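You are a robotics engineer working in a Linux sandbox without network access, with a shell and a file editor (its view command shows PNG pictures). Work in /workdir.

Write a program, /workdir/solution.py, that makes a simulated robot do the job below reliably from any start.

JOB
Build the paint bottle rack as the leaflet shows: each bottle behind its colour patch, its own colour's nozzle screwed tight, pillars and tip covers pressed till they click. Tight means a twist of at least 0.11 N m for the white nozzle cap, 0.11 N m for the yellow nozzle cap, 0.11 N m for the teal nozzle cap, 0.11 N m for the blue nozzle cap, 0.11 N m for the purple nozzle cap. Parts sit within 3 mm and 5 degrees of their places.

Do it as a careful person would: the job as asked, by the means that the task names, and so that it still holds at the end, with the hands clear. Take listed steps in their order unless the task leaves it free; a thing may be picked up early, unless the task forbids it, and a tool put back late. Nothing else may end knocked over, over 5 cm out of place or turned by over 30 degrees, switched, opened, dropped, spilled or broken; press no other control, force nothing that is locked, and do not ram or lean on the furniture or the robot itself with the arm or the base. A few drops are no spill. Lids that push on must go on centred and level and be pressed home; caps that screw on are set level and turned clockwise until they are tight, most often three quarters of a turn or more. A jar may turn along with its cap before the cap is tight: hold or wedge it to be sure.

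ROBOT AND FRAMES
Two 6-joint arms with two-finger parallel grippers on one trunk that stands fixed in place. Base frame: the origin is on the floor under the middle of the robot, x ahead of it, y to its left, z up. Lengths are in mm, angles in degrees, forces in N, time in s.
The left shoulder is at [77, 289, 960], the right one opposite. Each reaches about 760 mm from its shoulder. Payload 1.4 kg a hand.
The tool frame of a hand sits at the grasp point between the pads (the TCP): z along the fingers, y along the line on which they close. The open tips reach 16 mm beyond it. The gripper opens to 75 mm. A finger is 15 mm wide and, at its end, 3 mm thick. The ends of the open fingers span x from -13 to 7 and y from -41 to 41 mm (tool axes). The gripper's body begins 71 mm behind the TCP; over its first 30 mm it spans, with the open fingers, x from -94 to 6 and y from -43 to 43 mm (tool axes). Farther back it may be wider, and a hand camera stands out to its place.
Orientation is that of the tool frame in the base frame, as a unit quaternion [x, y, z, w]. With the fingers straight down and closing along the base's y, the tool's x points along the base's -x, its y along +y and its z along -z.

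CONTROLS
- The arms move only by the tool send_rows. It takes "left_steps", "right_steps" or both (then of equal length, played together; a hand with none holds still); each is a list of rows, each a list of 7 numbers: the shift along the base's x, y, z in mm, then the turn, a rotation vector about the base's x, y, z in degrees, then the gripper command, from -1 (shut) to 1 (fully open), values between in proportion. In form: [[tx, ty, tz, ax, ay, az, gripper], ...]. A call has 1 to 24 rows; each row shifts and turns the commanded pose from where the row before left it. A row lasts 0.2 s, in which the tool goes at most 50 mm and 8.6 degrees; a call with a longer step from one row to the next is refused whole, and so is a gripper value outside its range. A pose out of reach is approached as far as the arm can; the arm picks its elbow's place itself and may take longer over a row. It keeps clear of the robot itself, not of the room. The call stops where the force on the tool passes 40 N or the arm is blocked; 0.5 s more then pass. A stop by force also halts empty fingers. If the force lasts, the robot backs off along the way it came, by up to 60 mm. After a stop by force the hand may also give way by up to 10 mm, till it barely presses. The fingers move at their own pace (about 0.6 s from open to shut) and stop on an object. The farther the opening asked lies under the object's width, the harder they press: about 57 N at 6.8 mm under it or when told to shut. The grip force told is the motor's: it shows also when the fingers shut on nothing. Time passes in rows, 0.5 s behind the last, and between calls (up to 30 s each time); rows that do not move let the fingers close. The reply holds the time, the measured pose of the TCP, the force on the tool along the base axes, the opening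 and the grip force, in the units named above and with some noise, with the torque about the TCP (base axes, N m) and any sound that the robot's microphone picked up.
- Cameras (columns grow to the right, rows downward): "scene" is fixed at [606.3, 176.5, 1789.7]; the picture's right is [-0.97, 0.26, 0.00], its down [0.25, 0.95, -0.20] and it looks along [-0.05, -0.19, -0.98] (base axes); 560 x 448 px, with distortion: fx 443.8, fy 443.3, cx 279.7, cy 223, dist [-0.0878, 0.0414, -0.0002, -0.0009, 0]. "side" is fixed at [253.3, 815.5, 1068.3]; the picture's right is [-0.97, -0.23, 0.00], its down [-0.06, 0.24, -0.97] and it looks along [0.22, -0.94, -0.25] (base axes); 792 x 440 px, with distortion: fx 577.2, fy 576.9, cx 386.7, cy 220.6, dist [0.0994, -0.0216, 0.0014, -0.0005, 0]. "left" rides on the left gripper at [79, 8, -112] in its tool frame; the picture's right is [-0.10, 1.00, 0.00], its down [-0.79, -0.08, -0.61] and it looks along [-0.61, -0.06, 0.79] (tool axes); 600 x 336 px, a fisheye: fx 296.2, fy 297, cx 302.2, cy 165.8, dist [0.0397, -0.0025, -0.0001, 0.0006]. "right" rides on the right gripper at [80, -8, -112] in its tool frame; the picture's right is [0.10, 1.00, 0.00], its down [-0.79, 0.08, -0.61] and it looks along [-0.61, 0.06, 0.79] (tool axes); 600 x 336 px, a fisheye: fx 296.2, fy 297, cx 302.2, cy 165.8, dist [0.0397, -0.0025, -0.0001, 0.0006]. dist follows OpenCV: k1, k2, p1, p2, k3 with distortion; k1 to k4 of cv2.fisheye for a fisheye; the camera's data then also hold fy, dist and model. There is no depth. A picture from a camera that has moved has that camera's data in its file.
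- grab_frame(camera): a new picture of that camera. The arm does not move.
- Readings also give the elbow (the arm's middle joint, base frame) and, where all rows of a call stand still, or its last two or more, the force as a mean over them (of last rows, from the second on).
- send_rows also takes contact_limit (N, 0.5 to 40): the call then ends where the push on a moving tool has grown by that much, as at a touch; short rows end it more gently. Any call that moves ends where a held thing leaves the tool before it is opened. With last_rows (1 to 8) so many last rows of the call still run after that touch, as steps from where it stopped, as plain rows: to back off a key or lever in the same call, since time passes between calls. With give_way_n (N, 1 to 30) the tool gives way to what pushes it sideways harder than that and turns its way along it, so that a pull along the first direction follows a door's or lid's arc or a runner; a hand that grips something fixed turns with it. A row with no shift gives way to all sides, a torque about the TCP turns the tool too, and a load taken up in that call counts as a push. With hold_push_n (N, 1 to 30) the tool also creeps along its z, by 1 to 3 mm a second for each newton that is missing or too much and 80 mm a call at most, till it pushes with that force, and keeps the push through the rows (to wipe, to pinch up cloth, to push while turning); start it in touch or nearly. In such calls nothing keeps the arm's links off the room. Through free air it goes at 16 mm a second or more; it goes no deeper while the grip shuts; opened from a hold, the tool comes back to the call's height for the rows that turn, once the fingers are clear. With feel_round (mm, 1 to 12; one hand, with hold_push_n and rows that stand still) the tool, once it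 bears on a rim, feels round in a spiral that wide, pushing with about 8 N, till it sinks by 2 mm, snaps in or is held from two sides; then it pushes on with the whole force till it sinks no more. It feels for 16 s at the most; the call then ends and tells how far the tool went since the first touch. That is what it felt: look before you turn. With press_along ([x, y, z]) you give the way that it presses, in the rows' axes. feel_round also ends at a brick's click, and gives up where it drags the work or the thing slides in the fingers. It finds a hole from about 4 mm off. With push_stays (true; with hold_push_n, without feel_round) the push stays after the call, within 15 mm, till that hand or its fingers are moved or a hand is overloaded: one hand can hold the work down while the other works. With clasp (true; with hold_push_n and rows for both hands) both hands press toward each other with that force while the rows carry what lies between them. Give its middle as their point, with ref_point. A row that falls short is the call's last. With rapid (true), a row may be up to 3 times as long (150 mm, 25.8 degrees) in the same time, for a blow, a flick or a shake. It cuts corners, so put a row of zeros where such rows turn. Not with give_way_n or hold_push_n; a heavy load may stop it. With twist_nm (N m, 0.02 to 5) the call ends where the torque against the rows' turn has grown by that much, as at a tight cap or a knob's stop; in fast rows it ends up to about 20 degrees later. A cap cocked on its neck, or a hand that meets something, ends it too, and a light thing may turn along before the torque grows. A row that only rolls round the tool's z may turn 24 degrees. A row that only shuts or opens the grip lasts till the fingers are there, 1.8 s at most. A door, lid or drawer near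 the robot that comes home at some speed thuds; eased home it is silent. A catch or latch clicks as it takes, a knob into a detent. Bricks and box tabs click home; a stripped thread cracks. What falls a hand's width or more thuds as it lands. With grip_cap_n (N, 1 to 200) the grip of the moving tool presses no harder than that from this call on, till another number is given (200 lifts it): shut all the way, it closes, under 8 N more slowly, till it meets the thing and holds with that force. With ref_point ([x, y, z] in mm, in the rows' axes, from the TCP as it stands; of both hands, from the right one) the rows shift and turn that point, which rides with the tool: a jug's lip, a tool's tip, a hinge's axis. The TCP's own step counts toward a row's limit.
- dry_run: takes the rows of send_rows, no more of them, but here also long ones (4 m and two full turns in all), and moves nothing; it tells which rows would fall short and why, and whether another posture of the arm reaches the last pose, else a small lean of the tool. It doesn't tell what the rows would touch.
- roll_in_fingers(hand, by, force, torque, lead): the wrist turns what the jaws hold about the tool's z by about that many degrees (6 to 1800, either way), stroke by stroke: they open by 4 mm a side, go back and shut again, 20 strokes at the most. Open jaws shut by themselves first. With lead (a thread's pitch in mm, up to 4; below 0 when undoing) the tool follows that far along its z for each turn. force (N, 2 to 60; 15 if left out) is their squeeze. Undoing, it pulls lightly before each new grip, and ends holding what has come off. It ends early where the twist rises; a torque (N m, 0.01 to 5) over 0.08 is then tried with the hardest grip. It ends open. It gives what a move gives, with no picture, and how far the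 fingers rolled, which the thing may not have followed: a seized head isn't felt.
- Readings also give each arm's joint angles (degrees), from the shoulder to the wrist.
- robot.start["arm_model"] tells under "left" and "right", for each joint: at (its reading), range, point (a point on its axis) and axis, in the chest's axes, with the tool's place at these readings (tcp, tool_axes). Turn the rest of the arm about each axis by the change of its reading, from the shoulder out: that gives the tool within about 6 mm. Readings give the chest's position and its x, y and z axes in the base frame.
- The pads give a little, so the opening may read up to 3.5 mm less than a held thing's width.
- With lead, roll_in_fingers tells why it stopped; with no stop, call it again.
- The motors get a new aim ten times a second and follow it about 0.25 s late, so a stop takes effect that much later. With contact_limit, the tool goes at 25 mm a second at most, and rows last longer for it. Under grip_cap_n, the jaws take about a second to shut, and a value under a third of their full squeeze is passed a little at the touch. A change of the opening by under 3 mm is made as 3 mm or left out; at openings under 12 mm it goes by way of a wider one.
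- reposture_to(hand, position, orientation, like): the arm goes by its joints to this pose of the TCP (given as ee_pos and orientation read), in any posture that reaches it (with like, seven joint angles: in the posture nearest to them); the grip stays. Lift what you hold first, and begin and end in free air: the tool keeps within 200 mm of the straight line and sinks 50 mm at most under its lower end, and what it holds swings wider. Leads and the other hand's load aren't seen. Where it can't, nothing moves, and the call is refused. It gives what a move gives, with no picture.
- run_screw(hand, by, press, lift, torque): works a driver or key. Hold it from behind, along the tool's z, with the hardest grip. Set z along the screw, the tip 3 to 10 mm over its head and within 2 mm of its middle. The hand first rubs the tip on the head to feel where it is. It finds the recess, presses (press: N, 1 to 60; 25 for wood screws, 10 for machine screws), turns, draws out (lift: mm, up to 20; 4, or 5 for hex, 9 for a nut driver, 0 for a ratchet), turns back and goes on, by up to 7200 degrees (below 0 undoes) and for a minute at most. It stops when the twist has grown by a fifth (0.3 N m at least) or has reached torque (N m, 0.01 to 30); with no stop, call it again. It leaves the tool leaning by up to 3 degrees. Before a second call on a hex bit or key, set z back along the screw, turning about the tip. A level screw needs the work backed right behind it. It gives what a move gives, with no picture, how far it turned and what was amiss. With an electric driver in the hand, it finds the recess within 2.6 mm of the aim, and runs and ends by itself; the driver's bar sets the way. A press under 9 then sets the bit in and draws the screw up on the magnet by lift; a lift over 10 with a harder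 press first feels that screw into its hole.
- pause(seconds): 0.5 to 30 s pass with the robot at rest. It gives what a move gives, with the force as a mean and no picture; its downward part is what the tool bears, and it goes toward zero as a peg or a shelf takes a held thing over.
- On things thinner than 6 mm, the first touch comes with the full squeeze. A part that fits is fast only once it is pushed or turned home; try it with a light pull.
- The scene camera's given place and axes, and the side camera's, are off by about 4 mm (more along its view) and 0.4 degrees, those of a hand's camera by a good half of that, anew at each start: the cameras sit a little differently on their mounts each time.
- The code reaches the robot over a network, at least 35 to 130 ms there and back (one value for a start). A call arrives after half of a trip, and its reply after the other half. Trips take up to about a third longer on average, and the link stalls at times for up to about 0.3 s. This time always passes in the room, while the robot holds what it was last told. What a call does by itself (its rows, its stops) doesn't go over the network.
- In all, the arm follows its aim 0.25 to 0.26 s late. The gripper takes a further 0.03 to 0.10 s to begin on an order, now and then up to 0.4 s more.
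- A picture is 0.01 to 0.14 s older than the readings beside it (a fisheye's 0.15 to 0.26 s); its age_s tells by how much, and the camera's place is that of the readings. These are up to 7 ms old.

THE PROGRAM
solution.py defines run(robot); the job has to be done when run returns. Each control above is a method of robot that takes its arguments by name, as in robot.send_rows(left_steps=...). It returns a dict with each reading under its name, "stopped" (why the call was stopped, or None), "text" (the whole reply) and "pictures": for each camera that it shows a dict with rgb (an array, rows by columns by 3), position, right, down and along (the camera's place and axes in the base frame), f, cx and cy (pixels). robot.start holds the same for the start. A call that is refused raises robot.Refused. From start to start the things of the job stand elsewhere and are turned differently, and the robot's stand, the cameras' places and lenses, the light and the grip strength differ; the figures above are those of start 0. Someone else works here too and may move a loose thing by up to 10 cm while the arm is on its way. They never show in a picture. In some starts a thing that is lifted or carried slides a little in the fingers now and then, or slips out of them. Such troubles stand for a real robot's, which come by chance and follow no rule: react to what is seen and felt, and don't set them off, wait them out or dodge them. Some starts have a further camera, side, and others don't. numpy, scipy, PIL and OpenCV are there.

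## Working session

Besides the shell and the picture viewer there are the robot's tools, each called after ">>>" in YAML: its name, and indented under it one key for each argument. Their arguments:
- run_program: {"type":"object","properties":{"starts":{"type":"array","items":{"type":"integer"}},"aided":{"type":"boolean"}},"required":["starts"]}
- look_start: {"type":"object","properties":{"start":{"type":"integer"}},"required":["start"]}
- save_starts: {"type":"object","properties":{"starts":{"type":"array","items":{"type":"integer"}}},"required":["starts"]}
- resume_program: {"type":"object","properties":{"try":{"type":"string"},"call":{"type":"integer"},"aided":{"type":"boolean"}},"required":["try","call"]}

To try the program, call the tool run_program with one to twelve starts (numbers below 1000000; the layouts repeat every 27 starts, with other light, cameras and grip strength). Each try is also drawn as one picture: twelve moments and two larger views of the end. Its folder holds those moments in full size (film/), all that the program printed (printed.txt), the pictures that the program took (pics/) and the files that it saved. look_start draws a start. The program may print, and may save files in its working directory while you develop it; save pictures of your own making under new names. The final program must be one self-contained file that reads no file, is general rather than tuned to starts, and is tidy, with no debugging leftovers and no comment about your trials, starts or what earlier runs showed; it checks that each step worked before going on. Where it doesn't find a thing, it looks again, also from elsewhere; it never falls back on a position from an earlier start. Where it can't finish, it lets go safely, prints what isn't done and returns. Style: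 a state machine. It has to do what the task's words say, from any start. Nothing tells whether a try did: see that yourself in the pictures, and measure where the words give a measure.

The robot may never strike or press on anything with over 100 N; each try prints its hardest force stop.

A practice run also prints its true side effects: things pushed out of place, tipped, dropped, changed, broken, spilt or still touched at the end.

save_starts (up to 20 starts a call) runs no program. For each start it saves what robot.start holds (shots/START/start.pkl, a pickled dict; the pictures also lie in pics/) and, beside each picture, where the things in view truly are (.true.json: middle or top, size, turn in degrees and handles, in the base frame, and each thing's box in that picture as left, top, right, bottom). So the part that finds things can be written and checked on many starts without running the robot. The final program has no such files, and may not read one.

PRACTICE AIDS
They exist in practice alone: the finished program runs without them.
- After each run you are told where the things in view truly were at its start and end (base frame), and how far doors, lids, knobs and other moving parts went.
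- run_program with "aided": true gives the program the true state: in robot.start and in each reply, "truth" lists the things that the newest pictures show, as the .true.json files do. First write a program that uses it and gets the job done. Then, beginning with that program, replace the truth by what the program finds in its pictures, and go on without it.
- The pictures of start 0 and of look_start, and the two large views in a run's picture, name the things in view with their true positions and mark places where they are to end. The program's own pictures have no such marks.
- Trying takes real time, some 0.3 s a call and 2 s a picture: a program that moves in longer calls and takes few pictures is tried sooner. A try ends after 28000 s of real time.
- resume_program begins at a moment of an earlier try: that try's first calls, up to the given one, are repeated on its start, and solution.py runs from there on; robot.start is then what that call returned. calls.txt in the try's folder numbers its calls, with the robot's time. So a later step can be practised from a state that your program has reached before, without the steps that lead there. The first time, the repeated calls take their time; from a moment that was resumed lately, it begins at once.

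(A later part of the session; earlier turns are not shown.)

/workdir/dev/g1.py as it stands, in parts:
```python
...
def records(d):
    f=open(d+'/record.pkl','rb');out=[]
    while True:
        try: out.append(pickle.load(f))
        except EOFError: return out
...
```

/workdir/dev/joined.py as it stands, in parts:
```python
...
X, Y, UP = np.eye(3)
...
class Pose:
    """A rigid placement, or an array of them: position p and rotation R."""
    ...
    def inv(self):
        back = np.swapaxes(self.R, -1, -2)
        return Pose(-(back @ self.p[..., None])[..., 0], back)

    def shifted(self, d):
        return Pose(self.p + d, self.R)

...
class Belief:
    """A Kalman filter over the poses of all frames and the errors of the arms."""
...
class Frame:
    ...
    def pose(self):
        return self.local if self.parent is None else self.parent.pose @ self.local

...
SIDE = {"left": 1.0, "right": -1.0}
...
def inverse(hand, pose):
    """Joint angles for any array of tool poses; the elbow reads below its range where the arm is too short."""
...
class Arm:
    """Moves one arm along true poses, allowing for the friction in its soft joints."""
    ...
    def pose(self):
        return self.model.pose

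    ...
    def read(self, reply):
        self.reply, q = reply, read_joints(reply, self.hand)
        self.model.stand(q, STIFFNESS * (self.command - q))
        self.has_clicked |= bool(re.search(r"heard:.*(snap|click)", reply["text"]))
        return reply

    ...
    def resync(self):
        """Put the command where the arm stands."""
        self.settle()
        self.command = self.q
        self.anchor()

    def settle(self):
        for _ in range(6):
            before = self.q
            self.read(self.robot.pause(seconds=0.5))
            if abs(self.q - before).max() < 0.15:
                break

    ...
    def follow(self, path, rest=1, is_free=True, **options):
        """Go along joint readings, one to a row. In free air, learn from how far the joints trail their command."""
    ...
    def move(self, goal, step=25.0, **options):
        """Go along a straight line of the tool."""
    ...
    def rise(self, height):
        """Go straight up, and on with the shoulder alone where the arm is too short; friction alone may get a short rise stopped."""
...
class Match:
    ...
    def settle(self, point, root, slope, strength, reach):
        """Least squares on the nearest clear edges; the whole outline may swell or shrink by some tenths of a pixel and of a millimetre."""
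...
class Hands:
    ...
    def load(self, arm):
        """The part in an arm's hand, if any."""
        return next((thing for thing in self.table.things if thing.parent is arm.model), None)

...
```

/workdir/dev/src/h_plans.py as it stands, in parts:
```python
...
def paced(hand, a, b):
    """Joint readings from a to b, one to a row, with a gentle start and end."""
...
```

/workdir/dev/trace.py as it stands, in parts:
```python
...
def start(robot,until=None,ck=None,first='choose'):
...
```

View /workdir/dev/v/m.png

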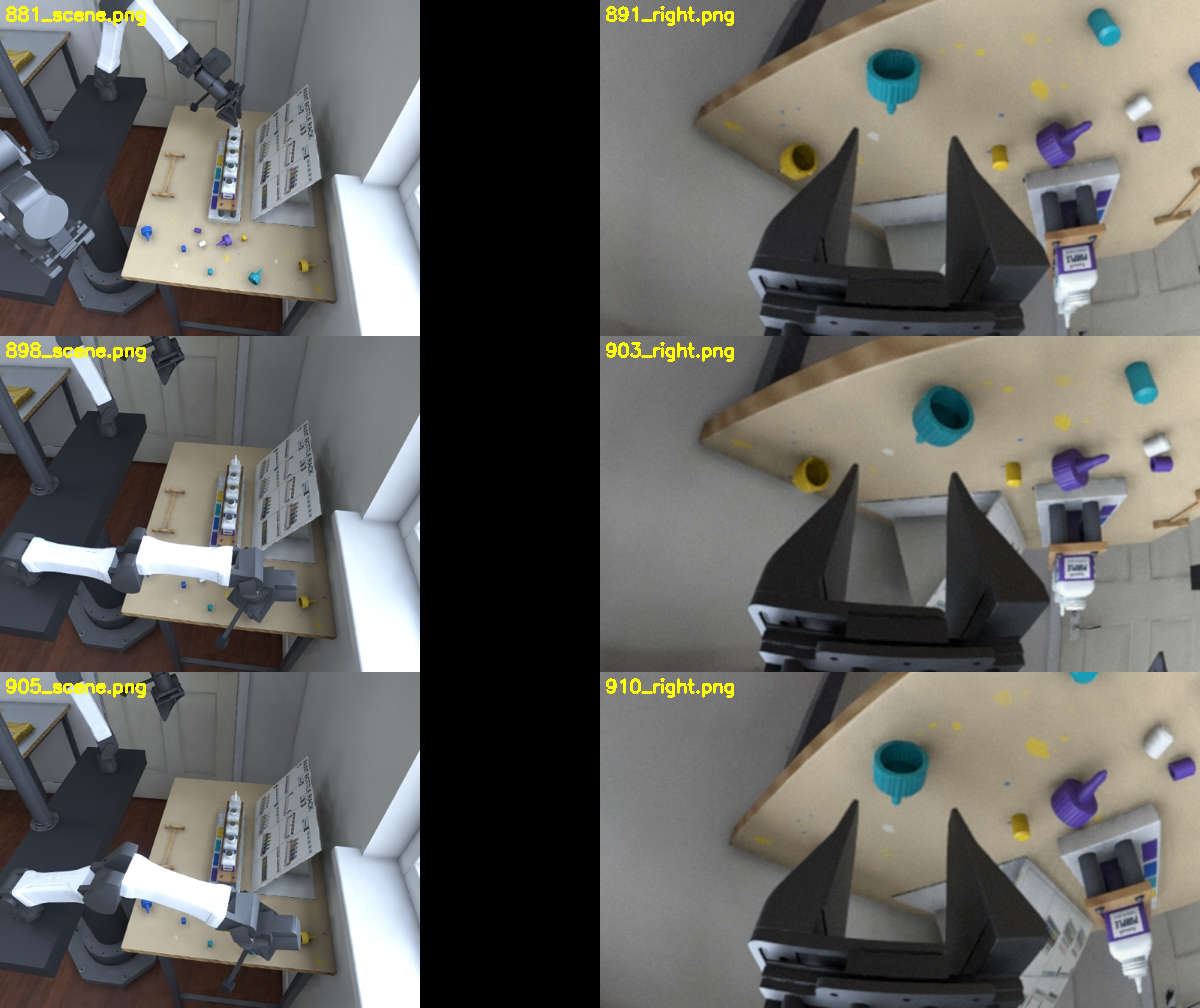

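```bash
cd /workdir && sed -n 1,215p dev/src/h_plans.py
```

```text
# ---- Planning holds and ways ----

PITCH_STEP = 7.5
HOVER = 45.0
LEG_COST = 7.0
STROKE_OPENING = 42.0


ASKEW = {  # skews against the part's axis, height on it, way by which the fingers stay short of that, width between them, cost
    PILLAR: [((20, 35, 145, 160), 21, 1.5, 22, 8)],
    CAP: [((0, 15, 165, 180), 8.5, 0, 34, 5), ((0, 15, 165, 180), 8.5, 5, 34, 7), ((30, 45, 60, 120, 135, 150), 8.5, 0, 37, 8),
          ((75, 90), 9, 12.5, 20, 8), ((75, 90), 9, 15, 20, 12), ((150, 165, 180), 33, 2, 10, 7)],
    COVER: [((15, 165), 10, 3.5, 16, 6), ((30, 45, 135, 150), 10, 3.5, 18, 8), ((60, 120), 9.6, 3.5, 23, 8), ((75, 90, 105), 9.6, 3.5, 23, 6)]}


class Holds:
    """The ways to hold a kind of part, as poses of the tool in the part's frame.

    A way has a pitch (the hand's lean when the part stands), the height of the fingertips on the part, and
    the depth by which they reach past its axis. Fitting asks for a pitch in a certain range. A lying part
    that is hard to reach can also be taken askew, but only to be laid down elsewhere.
    """

    def __init__(self, kind, pitches, heights, depths, fitting, slack, rise, squeeze, weight, sides=(0,)):
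        self.kind, self.slack, self.rise, self.squeeze, self.weight = kind, slack, rise, squeeze, weight
        self.spins = np.arange(0, 360, kind.period or 15)
        pitch, height, depth, side = lattice(np.arange(pitches[0], pitches[1] + 1, PITCH_STEP), heights, depths, sides)
        self.pitches, self.per_pitch, self.straight = pitch, len(heights) * len(depths) * len(sides), len(pitch)
        R = hand_rotation(0, pitch)
        points = np.stack([depth * np.sign(pitch + 0.1), side, height], -1)
        self.cost = 0.1 * abs(height - heights[0]) + 0.3 * abs(depth - depths[0]) + (side / 40) ** 2
        low, best, high = fitting
        self.fitting_cost = np.where((low <= pitch) & (pitch <= high), ((pitch - best) / 12) ** 2, np.inf)
        self.openings = np.full(len(pitch), 2 * kind.radius + slack)
        for skews, height, short, width, cost in ASKEW.get(kind, []):
            skew, lean = lattice(np.unique(wrap(np.outer(skews, [1, -1]))), (10, 30, 45, 51, 54, 56, 58))
            askew, each = about(0, skew) @ hand_rotation(0, 90 + lean), np.ones(len(skew))
            R, points = np.vstack([R, askew]), np.vstack([points, height * UP - short * askew[..., 2]])
            self.cost, self.fitting_cost = np.r_[self.cost, cost * each], np.r_[self.fitting_cost, np.inf * each]
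            self.openings = np.r_[self.openings, (width + slack) * each]
        self.tools = Pose(points - R @ TIP, R)


HOLDS = {holds.kind: holds for holds in (
    Holds(PILLAR, (-135, 142), (23, 29), (3.5, 0), (22, 42, 60), 18, 30, 200, 0.1),
    Holds(DECK, (0, 60), (9.5,), (0, 9), (0, 35, 60), 20, 35, 200, 0.5, (-90, -30, 30, 90)),
    Holds(BOTTLE, (-135, 142), (68, 73), (0, -6), (15, 32, 70), 14, 68, 30, 1.0),
    Holds(CAP, (-135, 142), (8.5,), (3.5, 0), (37, 55, 75), 16, 30, 200, 0.05),
    Holds(COVER, (-135, 142), (10,), (1.5, -0.5, -2), (30, 48, 75), 18, 30, 200, 0.0))}


def clearance(hand, q, tools, opening, solids, load=None, finger_worth=3):
    """Room round the hand, its load and the forearm for an array of tool poses.

    Close to a part that has just been seen, the room round the fingers counts several times over.
    """
    solids = [s for s in solids if s.distance(tools.p).min() < 330]
    fingers, body = finger_points(opening), body_balls(hand)
    if load is not None:
        fingers = np.vstack([fingers, load])
    groups = [(*link_balls(hand, q), 0, 1), (tools(body[:, :3]), body[:, 3], 4, 1), (tools(fingers), np.zeros(len(fingers)), 0, finger_worth)]
    room = np.min([worth * ((points[..., 2] - radii).min(-1) - TABLE) for points, radii, _, worth in groups] + [trunk_gap(hand, q)], 0)
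    for points, radii, margin, worth in groups:
        free = room > 0
        room[free] = np.minimum(room[free], worth * gaps(points[free], solids, 30.0 / worth, radii + margin))
    return room


def paced(hand, a, b):
    """Joint readings from a to b, one to a row, with a gentle start and end."""
    tools = forward(hand, np.linspace(a, b, 6))
    shifts, turns = np.diff(tools.p, axis=0), turn_of(tools.R[1:] @ tools.inv().R[:-1])
    count = int(max(np.linalg.norm(shifts, axis=1).max() / 8.4, np.linalg.norm(turns, axis=1).max() / 1.56, abs(b - a).max() / 8) + 2)
    speeds = np.minimum(np.minimum(np.arange(count) + 1, count - np.arange(count)) * 0.45, 1)
    return a + np.outer(speeds.cumsum() / speeds.sum(), b - a)


def route(arm, goal, opening, solids, load=None):
    """Joint readings along a short and free way to a pose of the tool."""
    def stations(pose):
        inward = unit((shoulder(arm.hand) - pose.p) * [1, 1, 0])
        shifts = [up * UP + back * inward for up, back in ((40, 0), (80, 10), (130, 40), (180, 100), (20, 70), (90, 110))]
        return [[]] + [[q] for q in (arm.model.joints(pose.shifted(shift)) for shift in shifts) if freedom(q) > 3]

    def slack(path):
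        path = np.vstack([arm.q, path])
        path = np.vstack([np.linspace(a, b, 3)[:2] for a, b in zip(path, path[1:])] + [path[-1]])
        tools = arm.model.tools(path)
        room = clearance(arm.hand, path, tools, opening, solids, load, 1)
        ends = [0.7 * room[i] - 1 + 0.2 * np.linalg.norm(tools.p - tools.p[i], axis=1) for i in (0, -1)]
        return (room - np.minimum(24, np.minimum(*ends))).min()

    end = arm.model.joints(goal)
    if joint_margin(end) < 1:
        raise Trouble("out of reach")
    high = arm.model.joints(Pose(shoulder(arm.hand) + [300, -60 * SIDE[arm.hand], 40], hand_rotation(0, 30)))
    ways = [[arm.q] + a + via + b + [end] for a, via, b in itertools.product(stations(arm.pose), ([], [high]), stations(goal))]
    paths = sorted((np.vstack([paced(arm.hand, a, b) for a, b in zip(way, way[1:])]) for way in ways), key=len)
    best, best_slack = None, -8.0
    for path in paths:
        found = slack(path)
        if found > best_slack:
            best, best_slack = path, found
        if found >= 0:
            break
    if best is None:
        raise Trouble("no free way")
    return best


def viewpoint(arm, target, azimuth, lean, distance, solids):
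    """A free pose of the tool, as near to the one asked as can be, from which the camera sees the target beside the fingers."""
    changes = np.array(lattice((0, -12, 12, -24, 24), (0, -8, 8, 16, 24, 36), (0, -35, 35, 70, 120)), float).T
    azimuth, lean, distance = ([azimuth, lean, distance] + changes).T
    R = hand_rotation(azimuth, lean)
    tools = Pose(target - hand_rotation(azimuth, lean + 24)[..., 2] * distance[:, None] - R @ arm.model.mount.p, R)
    q = arm.model.joints(tools)
    free = (freedom(q) > 9) & (clearance(arm.hand, q, tools, 75, solids, None, 1) >= 25)
    if not free.any():
        raise Trouble("no place to look from")
    return tools[np.where(free, ((changes / [12, 8, 35]) ** 2).sum(1), np.inf).argmin()]


def pose_costs(arm, tools, opening, solids, rise, least_freedom=1.2, least_room=4.0):
    """Cost of each of an array of tool poses that are reached from above; infinite where one is not possible.

    A nearly straight arm may start to swing, so it costs extra.
    """
    q, above = arm.model.joints(tools), arm.model.joints(tools.shifted(rise * UP))
    free, stretch = np.minimum(freedom(q), freedom(above)), np.maximum(38 - np.minimum(q, above)[:, 2], 0)
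    costs, room = np.full(len(q), np.inf), np.full(len(q), 30.0)
    usable = (free > least_freedom) & (tools(np.array([[86, 0, -121], [-83, 0, -97]]))[..., 2].min(1) > TABLE + 13 + least_room)
    for height in (0, rise / 2, rise):
        if usable.any():
            found = clearance(arm.hand, q[usable], tools[usable].shifted(height * UP), opening, solids)
            room[usable] = np.minimum(room[usable], found)
            usable &= room > least_room
    costs[usable] = (12 / room[usable]) ** 2 + 10 / free[usable] + ((q[usable, 4] - 90) / 45) ** 2 + (q[usable, 5] / 120) ** 2
    return costs + (stretch / 3) ** 2


def fitting_costs(arm, holds, tools, solids, least_freedom=7.0, least_room=4.0):
    """Fitting wants spare reach, and a wrist that is not bent sideways much."""
    costs = pose_costs(arm, tools, 2 * holds.kind.radius + holds.slack / 2, solids, holds.rise, least_freedom, least_room)
    return costs + ((arm.model.joints(tools)[:, 4] - 90) / 25) ** 2


class Options:
    """For each way to hold a part that rests in a pose: the best pose of one arm's tool, and its cost."""

    def __init__(self, arm, holds, pose, solids, fitting):
        is_lying = abs(pose.R[2, 2]) < 0.7
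        spins = np.degrees(np.arctan2(pose.R[2, 1], pose.R[2, 0])) + np.array([0.0, 180.0]) if is_lying else holds.spins
        tools = (pose @ spin(spins))[:, None] @ holds.tools
        extra = holds.fitting_cost if fitting else holds.cost
        wanted = np.isfinite(extra) & (is_lying | (np.arange(len(extra)) < holds.straight)) & (tools.R[..., 2, 2] < -0.2)
        costs = np.full(wanted.shape, np.inf)
        if fitting:
            costs[wanted] = fitting_costs(arm, holds, tools[wanted], solids)
        else:
            for opening in np.unique(holds.openings[wanted.any(0)]):
                chosen = wanted & (holds.openings == opening)
                costs[chosen] = pose_costs(arm, tools[chosen], opening, solids, HOVER)
        self.costs = costs.min(0) + extra
        self.tools = tools[costs.argmin(0), np.arange(len(extra))]

    def allow_tipping(self, holds):
        """Let the part be set down one step of pitch off level, from where it tips into place."""
        tipping = copy.deepcopy(self)
        for shift in (-holds.per_pitch, holds.per_pitch):
            own = np.arange(holds.straight)
            other = np.clip(own + shift, 0, holds.straight - 1)
            better = self.costs[other] + 2.5 < tipping.costs[own]
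            own, other = own[better], other[better]
            tipping.costs[own], tipping.tools.p[own], tipping.tools.R[own] = self.costs[other] + 2.5, self.tools.p[other], self.tools.R[other]
        return tipping


class Leg:
    """One carry of a part: the arm, its hold, its tool's poses where it takes and lets go, and the stop that it leads to."""

    def __init__(self, thing, arm, hold, take, give=None, stop=None, cost=0.0):
        self.thing, self.arm, self.hold, self.take, self.give, self.stop, self.cost = thing, arm, hold, take, give, stop, cost


class Stop:
    """A pose in which a part rests on its way, with each arm's options there and the best leg onward."""

    def __init__(self, arms, thing, pose, solids, is_seat=False):
        self.thing, self.pose, self.is_seat = thing, pose, is_seat
        holds = HOLDS[thing.kind]
        self.take = {arm: Options(arm, holds, pose, solids, is_seat) for arm in arms}
        tips = not holds.kind.period and not is_seat
        self.give = {arm: options.allow_tipping(holds) if tips else options for arm, options in self.take.items()}
        self.leg, self.cost = None, 0.0 if is_seat else np.inf

    @property
    def is_in_reach(self):
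        return any(np.isfinite(options.costs).any() for options in self.take.values())

    def consider(self, other):
        for arm, options in self.take.items():
            costs = options.costs + other.give[arm].costs + other.cost + LEG_COST
            hold = costs.argmin()
            if costs[hold] < self.cost:
                self.cost = costs[hold]
                self.leg = Leg(self.thing, arm, hold, options.tools[hold], other.give[arm].tools[hold], other, self.cost)


def stops_at(arms, thing, spot, solids):
    """The stops on one spot of the table, with room for a part that lands a little aside."""
    kind, roomy = thing.kind, [solid.grown(5) for solid in solids]
    poses = [kind.resting(*spot, yaw, 0) for yaw in range(0, max(kind.period, 1), 15)]
    if thing.pose.R[2, 2] < 0.7:
        poses += [kind.resting(*spot, yaw, 90) for yaw in range(0, 360, 30)]
```

```bash
cd /workdir && cat > dev/cq.py <<'EOF'
import sys,json
exec(open('/workdir/dev/joined.py').read())
for f in sys.argv[1:]:
    d=json.load(open(f));hand='left' if 'left' in f else 'right';s=SIDE[hand]
    view = np.array([[-0.0975 * s, -0.7873, -0.6089], [0.9953, -0.077 * s, -0.0597 * s], [0, -0.6118, 0.791]])
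    mount = Pose([79.5, 7.7 * s, -112.4], Rotation.from_matrix(view).as_matrix())
    cam=Pose(d['position'],Rotation.from_matrix(np.transpose([d['right'],d['down'],d['along']])).as_matrix())
    t=cam@mount.inv()
    print(f,np.round(t.p),np.round(inverse(hand,t)),np.round(inverse(hand,t.shifted(-35*UP))))
EOF
python dev/cq.py runs/042_start620/pics/{891,903,910}_right.json; grep -h "passed its limit\|force on the tool" runs/03[4-9]_*/log.txt runs/04[01]_*/log.txt | cut -c1-160 | head -20; grep -l "passed its limit" runs/03[4-9]_*/log.txt runs/04[01]_*/log.txt
```

```text
runs/042_start620/pics/891_right.json [ 635. -279.  803.] [  0.  68.  40.  52.  71. -53.] [  0.  70.  44.  46.  71. -53.]
runs/042_start620/pics/903_right.json [ 638. -294.  799.] [ -5.  63.  55.  38.  57. -56.] [ -5.  66.  57.  32.  57. -56.]
runs/042_start620/pics/910_right.json [ 619. -275.  794.] [  1.  61.  56.  40.  76. -36.] [  1.  64.  58.  35.  76. -36.]
 1827    read ['stopped (left hand): the force on the tool passed its limit at 40 N (the readings are from after the stop); the commanded pose is now the measur
runs/041_start189/log.txt
```

```bash
cd /workdir && cat > dev/sw.py <<'EOF'
import sys,glob,numpy as np
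sys.path.insert(0,'/workdir/dev');from rec import records
D=[];S=[]
for run in sorted(glob.glob('/workdir/runs/03[789]_*')+glob.glob('/workdir/runs/04[01]_*')):
    try: R=[r for r in records(run) if not isinstance(r[2],str)]
    except Exception as e: continue
    for a,b in zip(R,R[1:]):
        if b[0]=='pause':
            for h in ('left','right'):
                if a[0]=='reposture_to' and a[1]['hand']==h:
                    D.append((b[2][h+'_joint angles'][3],np.linalg.norm(np.subtract(a[2][h+'_ee_pos'],b[2][h+'_ee_pos']))))
        if b[0]=='send_rows':
            for h in ('left','right'):
                if h+'_steps' in b[1]:
                    S.append((b[2][h+'_joint angles'][3],np.linalg.norm(b[2][h+'_wrist_force']),b[2][h+'_ee_pos'][2],b[2][h+'_grip_width'],run[-12:],b[2]['time_s']))
D=np.array(D)
for lo,hi in zip([20,30,35,40,45,50,55,60,70,90],[30,35,40,45,50,55,60,70,90,180]):
    m=(D[:,0]>=lo)&(D[:,0]<hi)
    if m.any(): print(lo,hi,m.sum(),np.round(np.percentile(D[m,1],[50,90,99,100]),1))
EOF
python dev/sw.py
```

```text
20 30 5 [0.7 3.6 5.2 5.4]
30 35 54 [ 0.2  0.5 10.  18.5]
35 40 149 [0.1 0.5 3.2 4.2]
40 45 177 [0.1 0.5 1.5 2.5]
45 50 184 [0.2 0.5 1.4 3.2]
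50 55 232 [0.2 0.5 2.6 4.2]
55 60 215 [0.2 0.4 1.2 1.9]
60 70 453 [0.1 0.5 1.6 4.3]
70 90 4076 [0.1 0.2 0.8 2.7]
90 180 2207 [0.1 0.4 1.1 2.7]
```

```bash
cd /workdir && cp solution.py dev/final_042.py && cat > solution.py <<'EOF'
def run(robot):
    print(robot.start["text"])
    for _ in range(3):
        r = robot.pause(seconds=0.5)
        print(r["right_ee_pos"], r["right_wrist_force"], r["right_joint angles"])
    robot.grab_frame(camera="right")
EOF
```

```text
(no output)
```

>>> resume_program:
  try: "042_start620"
  call: 841

```text
start 620: the program ran to its end; ended at 1238 s after 4 calls; force stops 0; side effects: none; picture: runs/043_start620/film.png
truly, at the start (base frame, mm): rack deck middle [329.0, 60.0, 738.0], turned -90.0 degrees; white square bottle middle [357.0, 298.0, 774.0], turned -70.0 degrees; yellow square bottle middle [434.0, 312.0, 774.0], turned -116.0 degrees; teal square bottle middle [323.0, 382.0, 774.0], turned -82.0 degrees; blue square bottle middle [571.0, 359.0, 774.0], turned -115.0 degrees; purple square bottle middle [417.0, 387.0, 774.0], turned -107.0 degrees; rack pillar middle [414.0, 228.0, 729.0], turned -151.0 degrees; rack pillar middle [442.0, 127.0, 747.0], turned -95.0 degrees; rack pillar middle [424.0, 48.0, 729.0], turned -64.0 degrees; rack pillar middle [426.0, -69.0, 729.0], turned -127.0 degrees; white nozzle cap middle [390.0, -156.0, 735.0], turned -50.0 degrees; white tip cover middle [477.0, -189.0, 727.0], turned -139.0 degrees; yellow nozzle cap middle [775.0, -225.0, 735.0], turned 14.0 degrees; yellow tip cover middle [596.0, -159.0, 729.0], turned -91.0 degrees; teal nozzle cap middle [637.0, -269.0, 735.0], turned 58.0 degrees; teal tip cover middle [511.0, -271.0,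 729.0], turned -95.0 degrees
truly, at the end (base frame, mm): rack deck middle [539.0, 70.0, 788.0], turned -90.0 degrees; white square bottle middle [540.0, 190.0, 796.0], turned -93.0 degrees; yellow square bottle middle [538.0, 130.0, 796.0], turned -90.0 degrees; teal square bottle middle [539.0, 70.0, 796.0], turned -90.0 degrees; blue square bottle middle [538.0, 10.0, 796.0], turned -90.0 degrees; purple square bottle middle [538.0, -50.0, 796.0], turned -90.0 degrees; rack pillar middle [522.0, -91.0, 769.0], turned -65.0 degrees; rack pillar middle [556.0, 231.0, 769.0], turned -70.0 degrees; rack pillar middle [520.0, 231.0, 769.0], turned -140.0 degrees; rack pillar middle [558.0, -91.0, 769.0], turned -66.0 degrees; white nozzle cap middle [540.0, 190.0, 859.0], turned 42.0 degrees; white tip cover middle [477.0, -189.0, 727.0], turned -139.0 degrees; yellow nozzle cap middle [775.0, -225.0, 735.0], turned 14.0 degrees; yellow tip cover middle [596.0, -159.0, 729.0], turned -91.0 degrees; teal nozzle cap middle [631.0, -265.0, 735.0], turned -47.0 degrees; teal tip cover middle [511.0, -271.0, 729.0], turned -95.0 degrees
time_s: 1234.9
left_ee_pos: [257.6, 411.2, 1023.6]
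left_orientation: [-0.218, 0.967, 0.038, 0.124]
left_wrist_force: [1.0, -1.5, -1.9]
left_moment: [0.09, 0.0, 0.07]
left_grip_width: 42.0
left_finger_force: 0.1
left_joint angles: [-28.6, -13.1, 0.0, 105.5, 72.8, 90.3, -3.2]
left_elbow: [25.0, 281.1, 1216.8]
right_ee_pos: [644.2, -286.5, 770.7]
right_orientation: [-0.465, 0.854, 0.065, 0.223]
right_wrist_force: [-11.6, 1.0, 0.6]
right_moment: [-0.04, -0.05, -0.03]
right_grip_width: 46.8
right_finger_force: 0.0
right_joint angles: [-0.6, 75.3, 0.0, 32.8, 52.3, 71.3, -54.4]
right_elbow: [334.9, -303.0, 1027.0]
right joints allow a turn about the tool's z of: [10.0, -60.0]
chest position: [0.1, 0.0, 960.0]
chest axes: [[1.0, 0.0, 0.0], [0.0, 1.0, 0.0], [0.0, 0.0, 1.0]]
stops so far: 3
[637.0, -286.3, 764.2] [-14.8, 1.7, 1.0] [-0.6, 75.7, 0.0, 33.0, 53.6, 71.1, -54.5]
[636.9, -286.4, 764.1] [-14.6, 0.7, 0.8] [-0.6, 75.7, 0.0, 33.0, 53.6, 71.1, -54.5]
[636.8, -286.4, 763.9] [-14.5, 1.6, 0.4] [-0.6, 75.7, 0.0, 33.0, 53.6, 71.1, -54.5]
```

```bash
cd /workdir && python - <<'EOF'
s=open('dev/final_042.py').read()
s=s[:s.index('def run(robot):')]+'''def run(robot):
    arm = Arm(robot, Belief(), "right")
    arm.asked_opening = 47
    arm.resync()
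    arm.rise(60)
    for e in (40, 34, 37, 40, 43, 46, 50):
        for step in (12, 5, 12):
            q = np.array([0, 58 - (e - 40) / 2, e, 58, 71, -53.0])
            try:
                arm.follow(paced("right", arm.q, q + [10, -25, 40, -10, 0, 0]))
                arm.follow(paced("right", arm.q, q))
                arm.settle()
                a, e0 = arm.pose, arm.q[2]
                goal = a.shifted(-33 * UP)
                arm.move(goal, step=step, rest=0)
                b, e1 = arm.pose.p, arm.q[2]
                arm.settle()
                print(e, step, np.round(a.p), "elbow", round(e0), round(e1), round(arm.q[2]), "cmd", round(arm.command[2]), "end", np.round(b - goal.p, 1), "rest", np.round(arm.pose.p - goal.p, 1))
            except Trouble as t:
                print(e, step, t)
'''
open('solution.py','w').write(s)
EOF
```

```text
(no output)
```

>>> resume_program:
  try: "042_start620"
  call: 841

```text
start 620: the program ran to its end; ended at 1548 s after 232 calls; force stops 2, the hardest at 40 N; side effects: none; picture: runs/044_start620/film.png
truly, at the start (base frame, mm): rack deck middle [329.0, 60.0, 738.0], turned -90.0 degrees; white square bottle middle [357.0, 298.0, 774.0], turned -70.0 degrees; yellow square bottle middle [434.0, 312.0, 774.0], turned -116.0 degrees; teal square bottle middle [323.0, 382.0, 774.0], turned -82.0 degrees; blue square bottle middle [571.0, 359.0, 774.0], turned -115.0 degrees; purple square bottle middle [417.0, 387.0, 774.0], turned -107.0 degrees; rack pillar middle [414.0, 228.0, 729.0], turned -151.0 degrees; rack pillar middle [442.0, 127.0, 747.0], turned -95.0 degrees; rack pillar middle [424.0, 48.0, 729.0], turned -64.0 degrees; rack pillar middle [426.0, -69.0, 729.0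], turned -127.0 degrees; white nozzle cap middle [390.0, -156.0, 735.0], turned -50.0 degrees; white tip cover middle [477.0, -189.0, 727.0], turned -139.0 degrees; yellow nozzle cap middle [775.0, -225.0, 735.0], turned 14.0 degrees; yellow tip cover middle [596.0, -159.0, 729.0], turned -91.0 degrees; teal nozzle cap middle [637.0, -269.0, 735.0], turned 58.0 degrees; teal tip cover middle [511.0, -271.0, 729.0], turned -95.0 degrees
truly, at the end (base frame, mm): rack deck middle [539.0, 70.0, 788.0], turned -90.0 degrees; white square bottle middle [540.0, 190.0, 796.0], turned -93.0 degrees; yellow square bottle middle [538.0, 130.0, 796.0], turned -90.0 degrees; teal square bottle middle [539.0, 70.0, 796.0], turned -90.0 degrees; blue square bottle middle [538.0, 10.0, 796.0], turned -90.0 degrees; purple square bottle middle [538.0, -50.0, 796.0], turned -90.0 degrees; rack pillar middle [522.0, -91.0, 769.0], turned -65.0 degrees; rack pillar middle [556.0, 231.0, 769.0], turned -70.0 degrees; rack pillar middle [520.0, 231.0, 769.0], turned -140.0 degrees; rack pillar middle [558.0, -91.0, 769.0], turned -66.0 degrees; white nozzle cap middle [540.0, 190.0, 859.0], turned 42.0 degrees; white tip cover middle [477.0, -189.0, 727.0], turned -139.0 degrees; yellow nozzle cap middle [775.0, -225.0, 735.0], turned 14.0 degrees; yellow tip cover middle [596.0, -159.0, 729.0], turned -91.0 degrees; teal nozzle cap middle [631.0, -265.0, 735.0], turned -47.0 degrees; teal tip cover middle [511.0, -271.0, 729.0], turned -95.0 degrees
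40 12 [ 628. -280.  888.] elbow 40 48 48 cmd 49 end [-3.1  0.1 -6.2] rest [-2.9  0.1 -6.2]
40 5 [ 624. -283.  883.] elbow 41 49 49 cmd 49 end [-3.5  0.2 -7.4] rest [-3.5  0.2 -7.5]
40 12 [ 627. -282.  888.] elbow 41 47 48 cmd 49 end [-1.5  0.1 -4.3] rest [-0.7  0.1 -6.1]
34 12 [ 644. -283.  889.] elbow 34 43 43 cmd 44 end [-5.4 -1.  -5.5] rest [ 1.  -1.   1.6]
34 5 [ 639. -282.  883.] elbow 34 43 43 cmd 44 end [-1.3  0.  -5.6] rest [-0.2  0.  -5.8]
34 12 [ 644. -283.  890.] elbow 33 44 44 cmd 43 end [ -8.8   0.1 -10.2] rest [-2.7  0.2 -4.9]
37 12 [ 630. -282.  874.] elbow 37 44 45 cmd 46 end [-2.2  0.1 -3.2] rest [-1.1  0.1 -3.8]
37 5 [ 637. -281.  894.] elbow 37 46 46 cmd 47 end [-1.1  0.2 -4.9] rest [-0.4  0.3 -4.3]
37 12 [ 638. -282.  893.] elbow 37 46 47 cmd 47 end [-2.2  0.1 -3.3] rest [-2.   0.2 -6.5]
40 12 [ 624. -282.  877.] elbow 39 47 48 cmd 47 end [-2.3  0.1 -2.4] rest [-2.   0.2 -4.7]
40 5 [ 622. -284.  863.] elbow 39 48 48 cmd 47 end [ -9.5  -1.3 -24.4] rest [ -9.4  -1.3 -24.3]
40 12 [ 628. -282.  890.] elbow 39 47 47 cmd 48 end [-0.1 -0.1 -1.2] rest [ 0.6 -0.2 -3. ]
43 12 [ 618. -282.  887.] elbow 43 52 52 cmd 51 end [ -9.4  -0.1 -17.9] rest [ -6.9  -0.3 -17.4]
43 5 [ 613. -284.  871.] elbow 44 50 50 cmd 51 end [ -3.   -0.6 -12.4] rest [ -1.4  -0.6 -12. ]
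43 12 [ 619. -281.  883.] elbow 43 50 50 cmd 51 end [-4.7  0.  -7.7] rest [-2.6  0.1 -7.7]
46 12 [ 608. -282.  883.] elbow 46 54 55 cmd 54 end [-10.7   0.3 -20.1] rest [ -5.4   0.2 -19.6]
46 5 [ 603. -282.  873.] elbow 47 53 53 cmd 54 end [-1.8  0.  -7.7] rest [-1.2 -0.  -7.8]
46 12 [ 608. -281.  879.] elbow 46 53 53 cmd 53 end [ -5.   -0.1 -10.8] rest [ -2.7  -0.4 -10.7]
50 12 [ 595. -283.  879.] elbow 50 56 56 cmd 57 end [-2.2  0.  -2. ] rest [ 0.4  0.  -1.7]
50 5 [ 594. -284.  874.] elbow 50 55 56 cmd 56 end [-1.2  0.  -3.3] rest [-0.4  0.  -4.7]
50 12 [ 594. -283.  876.] elbow 49 54 54 cmd 56 end [-0.1 -0.1  1.1] rest [ 1.5 -0.1  0.4]
```

```bash
cd /workdir && cp dev/final_042.py solution.py && grep -n -i -A14 "TAKE" runs/041_start184/log.txt | sed -n 1,60p | cut -c1-200; grep -v -E 'pause|send_rows$|reposture_to$' runs/044_start620/calls.txt | tail -5; ls runs/044_start620
```

```text
54:  124 TAKE pillar cpu 97 
55-  162    #18 seen 9 bas:197/208 [-0.9 -1.1 -1.7] tbot:L68/93 wbot:L105/131 pil:81/84 [-0.2 -0.  -0. ] 0.2s
56-  165    line_up [ -3.9  -1.6 -10.3  -0.3   0.8  -0. ]
57-  173    lower [ 1.2  0.5  1.1  0.2 -0.5 -0. ]
58-  174    set_opening 0 -> 16.5 58.2N
59-  177    #19 seen 10 bas:171/187 [-1.2  1.  -1.4] pil:39/45 [-0.1 -0.1 -0.2] 0.2s
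60-  177 SET_DOWN pillar cpu 98 
61-  184    #20 seen 12 pil:41/45 [-0. -0.  0.] pcap:L10/15 0.2s
62-  189    line_up [-3.8  0.2 -5.   0.2  1.  -0.1]
63-  194    lower [-1.7 -0.3 -1.4  0.1  0.5 -0.2]
64-  196    set_opening 26 -> 26.6 0.0N
65-  198    #21 seen 11 pil:81/84 [-0.8  0.8 -0.1] pcap:L15/24 0.1s
66-  198 LOOK_OVER pillar cpu 99 
67-  198    #22 seen 11 bas:224/227 [-0.   0.1  0.2] tbot:L61/108 ybot:L108/147 wbot:L57/78 pcap:L44/59 0.2s
68-  198 CHOOSE pillar cpu 99 ck131
--
70:  198 TAKE pillar cpu 99 
71-  209    #23 seen 11 pil:84/87 [ 0.  -0.4  0. ] 0.1s
72-  212    line_up [ -6.2   3.1 -13.6   1.4   2.   -0.1]
73-  218    lower [-0.8  0.3 -0.8  0.8  0.7 -0.2]
74-  219    set_opening 0 -> 16.9 57.7N
75-  221    #24 seen 10 pil:49/52 [ 0.2  0.2 -0.1] 0.1s
76-  221 FIT pillar cpu 100 
77-  231    #25 seen 4 bas:180/182 [-0.3  0.5 -0.2] pil:43/52 [-0.1 -0.   0. ] pcap:L33/40 0.1s
78-  231    see_load off [-4.2  0.6 30.8]
79-  238    line_up [-3.  -0.8 -9.  -0.3  1.1 -0. ]
80-  238    #26 seen 4 bas:176/183 [-0.2 -0.5 -0.6] pil:43/52 [ 0. -0.  0.] 0.1s
81-  238    see_load off [ 3.3  1.3 21. ]
82-  242    press 3 [-0.7 -0.   6. ] F[-3.3  0.   2.9]
83-  242    #27 seen 4 bas:173/177 [ 0.1 -0.3  0.4] pil:42/52 [ 0. -0.  0.] pcap:L60/86 0.1s
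84-  242    see_load off [-0.7  0.3  5.6]
--
100:  254 TAKE pillar cpu 116 
101-  277    #30 seen 13 bas:159/160 [-0.4  0.2  0.1] pil:80/84 [-0.2 -0.2 -0. ] 0.2s
102-  280    line_up [ -6.2  -0.6 -11.7   0.    1.5  -0.1]
103-  283    lower [-0.4 -0.  -0.6  0.2  0.1 -0.1]
104-  284    set_opening 0 -> 16.5 58.2N
105-  287    #31 seen 13 bas:155/156 [-0.9  0.1 -0.6] pil:48/50 [-0.4  0.2 -0.4] 0.2s
106-  287 SET_DOWN pillar cpu 117 
107-  294    #32 seen 11 pil:50/50 [ 0.  0. -0.] 0.1s
108-  296    line_up [-1.7  0.9 -7.8  0.1  0.2 -0.1]
109-  300    lower [ 0.5  0.2 -0.5 -0.1 -0.4 -0.2]
110-  301    set_opening 26 -> 26.6 0.0N
111-  303    #33 seen 10 pil:82/84 [ 0.1 -0.4 -0.1] 0.1s
112-  303 LOOK_OVER pillar cpu 117 
113-  303    #34 seen 11 bas:149/151 [-0.1  0.1  0. ] tbot:L66/104 wbot:L49/65 pcap:L42/54 0.2s
114-  303 CHOOSE pillar cpu 118 ck201
--
116:  303 TAKE pillar cpu 120 
117-  310    #35 seen 11 pil:82/86 [ 0.  -0.3  0. ] 0.1s
118-  315    line_up [ -3.8   1.7 -11.8   0.7   1.   -0.1]
119-  322    lower [ 0.2 -0.4 -2.5  0.2 -0.  -0.1]
120-  322    set_opening 0 -> 16.7 58.3N
121-  324    #36 seen 11 pil:48/51 [ 0.2  0.2 -0.1] 0.1s
122-  324 FIT pillar cpu 120 
123-  336    #37 seen 4 bas:100/105 [-0.8  1.  -0.6] bbot:L101/133 pil:43/51 [-0.  0. -0.] 0.1s
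124-  336    see_load off [-0.2 -1.2 32.1]
125-  346    line_up [-1.4 -1.9 -9.6 -0.8  0.4 -0.5]
126-  346    #38 seen 4 bas:97/104 [-0.2 -0.2 -0.1] bbot:L93/133 pil:42/51 [0. 0. 0.] 0.1s
127-  346    see_load off [ 1.5  2.1 21.4]
820 1189.5 s grab_frame
827 1196.4 s grab_frame
829 1198.3 s grab_frame
830 1198.7 s grab_frame
840 1232.9 s grab_frame
calls.txt
film
film.png
printed.txt
solution.py
```

```bash
cd /workdir && cat dev/rec.py; cat dev/trace.py | head -120
```

```text
# python dev/rec.py RUN t0 t1 : the calls between two times
import sys,pickle,numpy as np
np.set_printoptions(precision=1,suppress=True,linewidth=200)
def records(d):
    f=open(d+'/record.pkl','rb');out=[]
    while True:
        try: out.append(pickle.load(f))
        except EOFError: return out
if __name__=='__main__':
    R=records('runs/'+sys.argv[1]);t=0;hand='left'
    for n,(name,k,r) in enumerate(R):
        if isinstance(r,str): print(n,name,'REFUSED',r[:150]) if float(sys.argv[2])<=t<=float(sys.argv[3]) else 0;continue
        t=r.get('time_s',t)
        hand='left' if 'left_steps' in k else 'right' if 'right_steps' in k else k.get('hand',hand)
        if float(sys.argv[2])<=t<=float(sys.argv[3]):
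            if name=='grab_frame': print(n,'pic',k['camera']);continue
            rows=np.array(k.get(hand+'_steps',np.zeros((0,7))))
            print(n,'%.0f'%t,name[:4],hand[0],len(rows),rows[:,:6].sum(0),'pos',np.array(r[hand+'_ee_pos']),'q',np.array(r[hand+'_joint angles'])[[0,1,3,4,5,6]],'F',np.array(r[hand+'_wrist_force']).round(),*( ['M',r[hand+'_moment']] if len(sys.argv)>4 else []),r['stopped'] and r['stopped'][:50] or '')
# development wrapper: loads the sources, logs what the program does
import os,sys,glob,time,pickle,json,traceback,types
for f in sorted(glob.glob(os.environ.get('SRC','/workdir/dev/src')+'/[a-y]*_*.py'),key=lambda f:os.path.basename(f).split('_')[0]): exec(compile(open(f).read(),f,'exec'))
cv2.setNumThreads(1)
np.set_printoptions(precision=1,suppress=True,linewidth=220)
G={'t':0,'truth':None,'n':0}
def P(*a): print('%5.0f'%G['t'],*a)
def traced(cls,name,fmt):
    fn=getattr(cls,name) if isinstance(cls,type) else cls[name]
    def w(*a,**k):
        t=time.process_time();r=fn(*a,**k);G['dt']=time.process_time()-t
        try: m=fmt(a,r)
        except Exception as e: m='(trace failed: %r)'%e
        if m: P('  ',name,m)
        return r
    w.__name__=name
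    if isinstance(cls,type): setattr(cls,name,w)
    else: cls[name]=w
def desc(R):
    az=heading(R[:,1])-90;z=R[:,2];return '%d/%d'%(wrap(az),np.degrees(np.arctan2(z@about(2,az)[:,0],-z[2])))
def _read(a,r):
    G['t']=r['time_s'];G['n']+=1
    return [l for l in r['text'].splitlines() if not l.startswith(('left','right','chest','time_s','stops so','truth'))] or None
traced(Arm,'read',_read)
traced(Arm,'line_up',lambda a,r:'%s'%(a[0].miss(a[1],a[2])[0]))
traced(Arm,'lower',lambda a,r:'%s'%(a[0].miss(a[1],a[2])[0]))
traced(Arm,'resync',lambda a,r:a[0].hand)
traced(Arm,'press',lambda a,r:'%s %s F%s'%(a[3],G['job'].step.off.p,np.array(a[0].reply.get(a[0].hand+'_wrist_force',0))))
traced(Arm,'set_opening',lambda a,r:'%.0f -> %s %sN'%(a[1],a[0].opening,a[0].reply[a[0].hand+'_finger_force']))
traced(Table,'search',lambda a,r:'%s %s %s %.1fs'%(a[1],r,(a[1].centre.round(),a[1].pose.R[2,2].round(1)) if r else '',G['dt']))
traced(globals(),'plan_leg',lambda a,r:'%s %s %.1fs'%(a[1],r and '%s %s %s hold%d last=%s cost %.0f to %s'%(r.arm.hand,desc(r.take.R),desc(r.give.R),r.hold,r.stop.is_seat,r.cost,r.stop.pose.p.round()),G['dt']))
traced(globals(),'plan_move',lambda a,r:'%s %s'%(a[1],r and (r.arm.hand,desc(r.take.R),r.stop.pose.p.round())))
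traced(globals(),'plan_press',lambda a,r:'%s %s %.1f'%(r.arm.hand,desc(r.take.R),r.cost))
traced(Table,'likelier_way',lambda a,r:'FLIP %s'%a[1] if r is not a[2] else None)
traced(globals(),'stroke_plan',lambda a,r:'%s %s %s..%s'%(r[0].hand,r[1],r[2][0],r[2][-1]))
traced(globals(),'route',lambda a,r:'%.1fs'%G['dt'] if G['dt']>3 else None)
traced(Fitter,'stroke',lambda a,r:'%.0f %s z %.1f yaw %.1f'%(r[0],r[1],a[2].local.p[2],wrap(heading(a[2].parent.local.R[:,0]),90)))
traced(Fitter,'sits',lambda a,r:'%s %s tilt %.1f'%(r,a[2].off.p,angle_between(a[2].off.R[:,2],UP)))
traced(Hands,'see_load',lambda a,r:'off %s'%(G['job'].step.off.p) if G['state']=='fit' else None)
def short(t): return (t.colour[0] if t.colour else '')+t.kind.name[:3]
_measure=Table.measure;_Match=Match
class Match(_Match):
    def __init__(s,*a,**k):
        _Match.__init__(s,*a,**k)
        if G.get('M') is not None: G['M'].append(s)
def measure(self,thing,view,solids):
    G['M']=[];before=thing.pose;r=_measure(self,thing,view,solids);G.setdefault('log',[]).append((thing,r,G['M'],before));G['M']=None;return r
Table.measure=measure
def draw(v,name):
    im=cv2.resize((255*(v.rgb[...,::-1]/255.)**.8).astype(np.uint8),None,fx=2,fy=2,interpolation=cv2.INTER_CUBIC)
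    for t,r,ms,_ in G['log']:
        for u in (ms[-1].edges[0].at+.5)*2-.5: cv2.circle(im,tuple((u*8).astype(int)),7,{True:(0,200,0),False:(0,0,255),None:(255,0,255)}[r],-1,cv2.LINE_AA,3)
    cv2.imwrite(name,im,[cv2.IMWRITE_JPEG_QUALITY,85])
_observe0=Table.observe
def dump_view(J,v):
    pp=lambda p:(p.p,p.R);T=J.table
    d=dict(n=v.number,t=G['t'],state=G.get('state'),step=str(J.step.thing),pose=pp(v.pose),arms=[(pp(s.pose),s.half,s.is_round) for s in v.arms],rest=[(pp(s.pose),s.half,s.is_round) for s in T.deck_rest],
           hulls=G.get('hulls'),things=[(t.kind.name,t.colour,t.known,pp(t.pose),'held' if t.is_held else 'loose' if t.parent is None else 'fitted',t.seen_in==v.number,t is J.step.thing) for t in T.things])
    with open(G.get('dump','views.pkl'),'ab') as f: pickle.dump(d,f)
_add_view=Table.add_view
def add_view(T,picture,camera,arms,hulls=()):
    G['hulls']=list(hulls);return _add_view(T,picture,camera,arms,G['hulls'])
Table.add_view=add_view
def observe(T,v):
    G['log']=[];t0=time.process_time();r=_observe0(T,v);dt=time.process_time()-t0
    J=G['job'];draw(v,'v%03d.jpg'%v.number);out=[];key=(J.step.thing,J.step.parent,T.base)
    for t,ok,ms,before in G['log']:
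        m=ms[-1]
        if m.expected>=12 and (t in key or ok is False or (ok and len(ms)>1)): out.append('%s:%s%s%d/%d'%(short(t),{True:'',False:'NO ',None:'? '}[ok],'L'*(len(ms)>1),m.count,m.expected)+(' %s'%(m.pose.p-before.p) if t in key and ok else ''))
    dump_view(J,v)
    P('   #%d seen %d %s %.1fs'%(v.number,len(r[0]),' '.join(out),dt));G['log']=[]
    return r
Table.observe=observe
class _Pickler(pickle.Pickler):
    def persistent_id(s,o):
        if isinstance(o,Kind): return ('kind',o.name)
        if isinstance(o,View): return ('view',)
        if o is G['robot']: return ('robot',)
        if isinstance(o,type) and globals().get(o.__name__) is o: return ('class',o.__name__)
    def reducer_override(s,o):
        if globals().get(type(o).__name__) is type(o): return (object.__new__,(type(o),),o.__dict__)
        return NotImplemented
class _Unpickler(pickle.Unpickler):
    def persistent_load(s,p): return {'kind':lambda:globals()[p[1].upper()],'view':lambda:None,'robot':lambda:G['robot'],'class':lambda:globals()[p[1]]}[p[0]]()
def checkpoint(J):
    n=getattr(G['robot'],'n',0)
    try: _Pickler(open('ck%04d.pkl'%n,'wb')).dump(J)
    except Exception as e: P('checkpoint failed',repr(e))
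    return n
def restore(path,robot):
    G['robot']=robot;J=_Unpickler(open(path,'rb')).load();J.table.views=[];G['job']=J
    for t in J.table.things: t.__dict__.setdefault('rests_since',0)
    for a in J.hands.arms: a.__dict__.setdefault('turned_since_anchor',0.0)
    J.__dict__.setdefault('rounds',0)
    for s in sum(J.stages,[]): s.__dict__.setdefault('is_loose',False);s.__dict__.setdefault('presses',0)
    return J
def state(name):
    fn=getattr(Job,name)
    def w(self):
        G['job']=self;G['state']=name
        P(name.upper(),self.step.thing,'cpu %.0f'%time.process_time(),'ck%d'%checkpoint(self) if name in('choose','screw') else '')
        try: return fn(self)
        except Trouble:
            P('TROUBLE at',' < '.join('%s:%d'%(f.name,f.lineno) for f in traceback.extract_tb(sys.exc_info()[2])[:0:-1] if f.name!='w'));raise
    w.__name__=name;setattr(Job,name,w)
for n in [n for n,f in vars(Job).items() if callable(f) and n not in('__init__','run','pending','plan')]: state(n)
def start(robot,until=None,ck=None,first='choose'):
    sys.stdout=open('log.txt','w',1);G['robot']=robot
    try:
        J=restore(ck,robot) if ck else Job(robot)
        if until: J.stages=J.stages[:until]
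        J.run(getattr(J,first) if ck else J.survey)
        checkpoint(J)
    except Exception: traceback.print_exc(file=sys.stdout)
    P('END cpu %.0f'%time.process_time())
```

```bash
cd /workdir && cat > dev/sw2.py <<'EOF'
import sys,glob,numpy as np
sys.path.insert(0,'/workdir/dev');from rec import records
D=[]
for run in sorted(glob.glob('/workdir/runs/03[4-9]_*')+glob.glob('/workdir/runs/04[01]_*')):
    try: R=[r for r in records(run) if not isinstance(r[2],str)]
    except Exception as e: continue
    T=[float(l.split()[0]) for l in open(run+'/log.txt') if len(l.split())>1 and l.split()[1]=='TAKE']
    ts=np.array([r[2].get('time_s',0) for r in R])
    for t in T:
        i=np.searchsorted(ts,t+0.6)
        while i<len(R) and R[i][0]!='grab_frame': i+=1
        while i<len(R) and R[i][0]!='send_rows': i+=1
        if i>=len(R): continue
        h='left' if 'left_steps' in R[i][1] else 'right'
        rows=np.array(R[i][1][h+'_steps'])
        j=i-1
        while h+'_ee_pos' not in R[j][2]: j-=1
        if rows[:,2].sum()>-10 or len(rows)>6: continue
        z0=R[j][2][h+'_ee_pos'][2];z1=R[i][2][h+'_ee_pos'][2]
        k=i+1;zs=[]
        while R[k][0]=='send_rows' and np.array(list(R[k][1].values())[0])[0,6]>-1: zs.append(R[k][2][h+'_ee_pos'][2]);k+=1
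        if R[k][0]!='send_rows' or not zs: continue
        zg=zs[-1]
        D.append((R[j][2][h+'_joint angles'][3],z1-zg,min([z1]+zs[:-1])-zg))
        if min([z1]+zs[:-1])-zg<-2: print(run[-12:],t,np.round(D[-1],1))
D=np.array(D)
for lo,hi in zip([20,35,40,45,50,55,60,70,90],[35,40,45,50,55,60,70,90,180]):
    m=(D[:,0]>=lo)&(D[:,0]<hi)
    if m.any(): print(lo,hi,m.sum(),np.round(np.percentile(D[m,1],[0,5,50,95,100]),1),np.round(np.percentile(D[m,2],[0,5,50]),1))
EOF
python dev/sw2.py
```

```text
038_start145 201.0 [32.1 14.9 -2.3]
039_start153 1127.0 [142.2   9.2  -3.2]
039_start153 1296.0 [142.2   9.2  -3.2]
039_start154 824.0 [31.4 11.5 -4.5]
039_start155 2467.0 [149.    8.5  -2.8]
039_start159 1485.0 [76.4 11.8 -2.4]
039_start159 1666.0 [76.4 11.8 -2.4]
040_start157 995.0 [53.6 17.3 -2.3]
040_start161 1587.0 [59.5 12.3 -3.8]
041_start184 2226.0 [39.2  8.5 -3.5]
20 35 7 [ 9.8 10.3 12.7 17.9 19.2] [-4.5 -3.8  0.4]
35 40 16 [ 3.6  7.3 13.4 17.5 18.3] [-3.5 -0.9  2.2]
40 45 38 [ 7.8 10.4 13.6 18.  19.5] [-1.3 -0.1  1.8]
45 50 21 [ 5.   9.8 12.7 15.9 18.4] [0.2 0.3 1.5]
50 55 23 [ 6.9  9.4 12.5 17.2 19.2] [-2.3  0.1  1.5]
55 60 30 [ 8.8 10.8 12.9 16.6 18.4] [-3.8  0.1  0.6]
60 70 103 [ 5.   8.7 11.9 14.5 17.1] [0.  0.1 1. ]
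70 90 96 [ 4.8  9.6 12.  15.  17.2] [-2.4  0.1  1.7]
90 180 288 [ 6.   8.  10.5 12.9 14.7] [-3.2  0.1  7.2]
```

```bash
cd /workdir && cmp solution.py dev/final_042.py && cmp solution.py runs/042_start200/solution.py && echo same && cat > dev/ends.py <<'EOF'
# last hand picture in which the purple/blue covers were checked, and the last scene picture, cropped on the rack
import sys,glob,json,cv2,numpy as np
rows=[]
for run in sys.argv[1:]:
    F=sorted((int(f.split('/')[-1].split('_')[0]),f) for f in glob.glob('runs/%s/pics/*.png'%run))
    hand=[f for n,f in F if 'scene' not in f and 'side' not in f][-1];scene=[f for n,f in F if 'scene' in f][-1]
    a=cv2.imread(hand)[::-1,::-1].copy()
    b=cv2.imread(sorted(glob.glob('runs/%s/film/*.png'%run))[-1]);h,w=b.shape[:2]
    b=cv2.resize(b[int(h*.25):int(h*.8),int(w*.3):int(w*.85)],(400,336),interpolation=cv2.INTER_CUBIC)
    cv2.putText(a,run,(5,20),0,0.6,(0,255,255),2)
    rows.append(np.hstack([a,b]))
while len(rows)%2: rows.append(rows[0]*0)
cv2.imwrite('dev/v/m.png',np.vstack([np.hstack(rows[i:i+2]) for i in range(0,len(rows),2)]))
EOF
python dev/ends.py $(ls runs | grep ^042_)
```

```text
same
```

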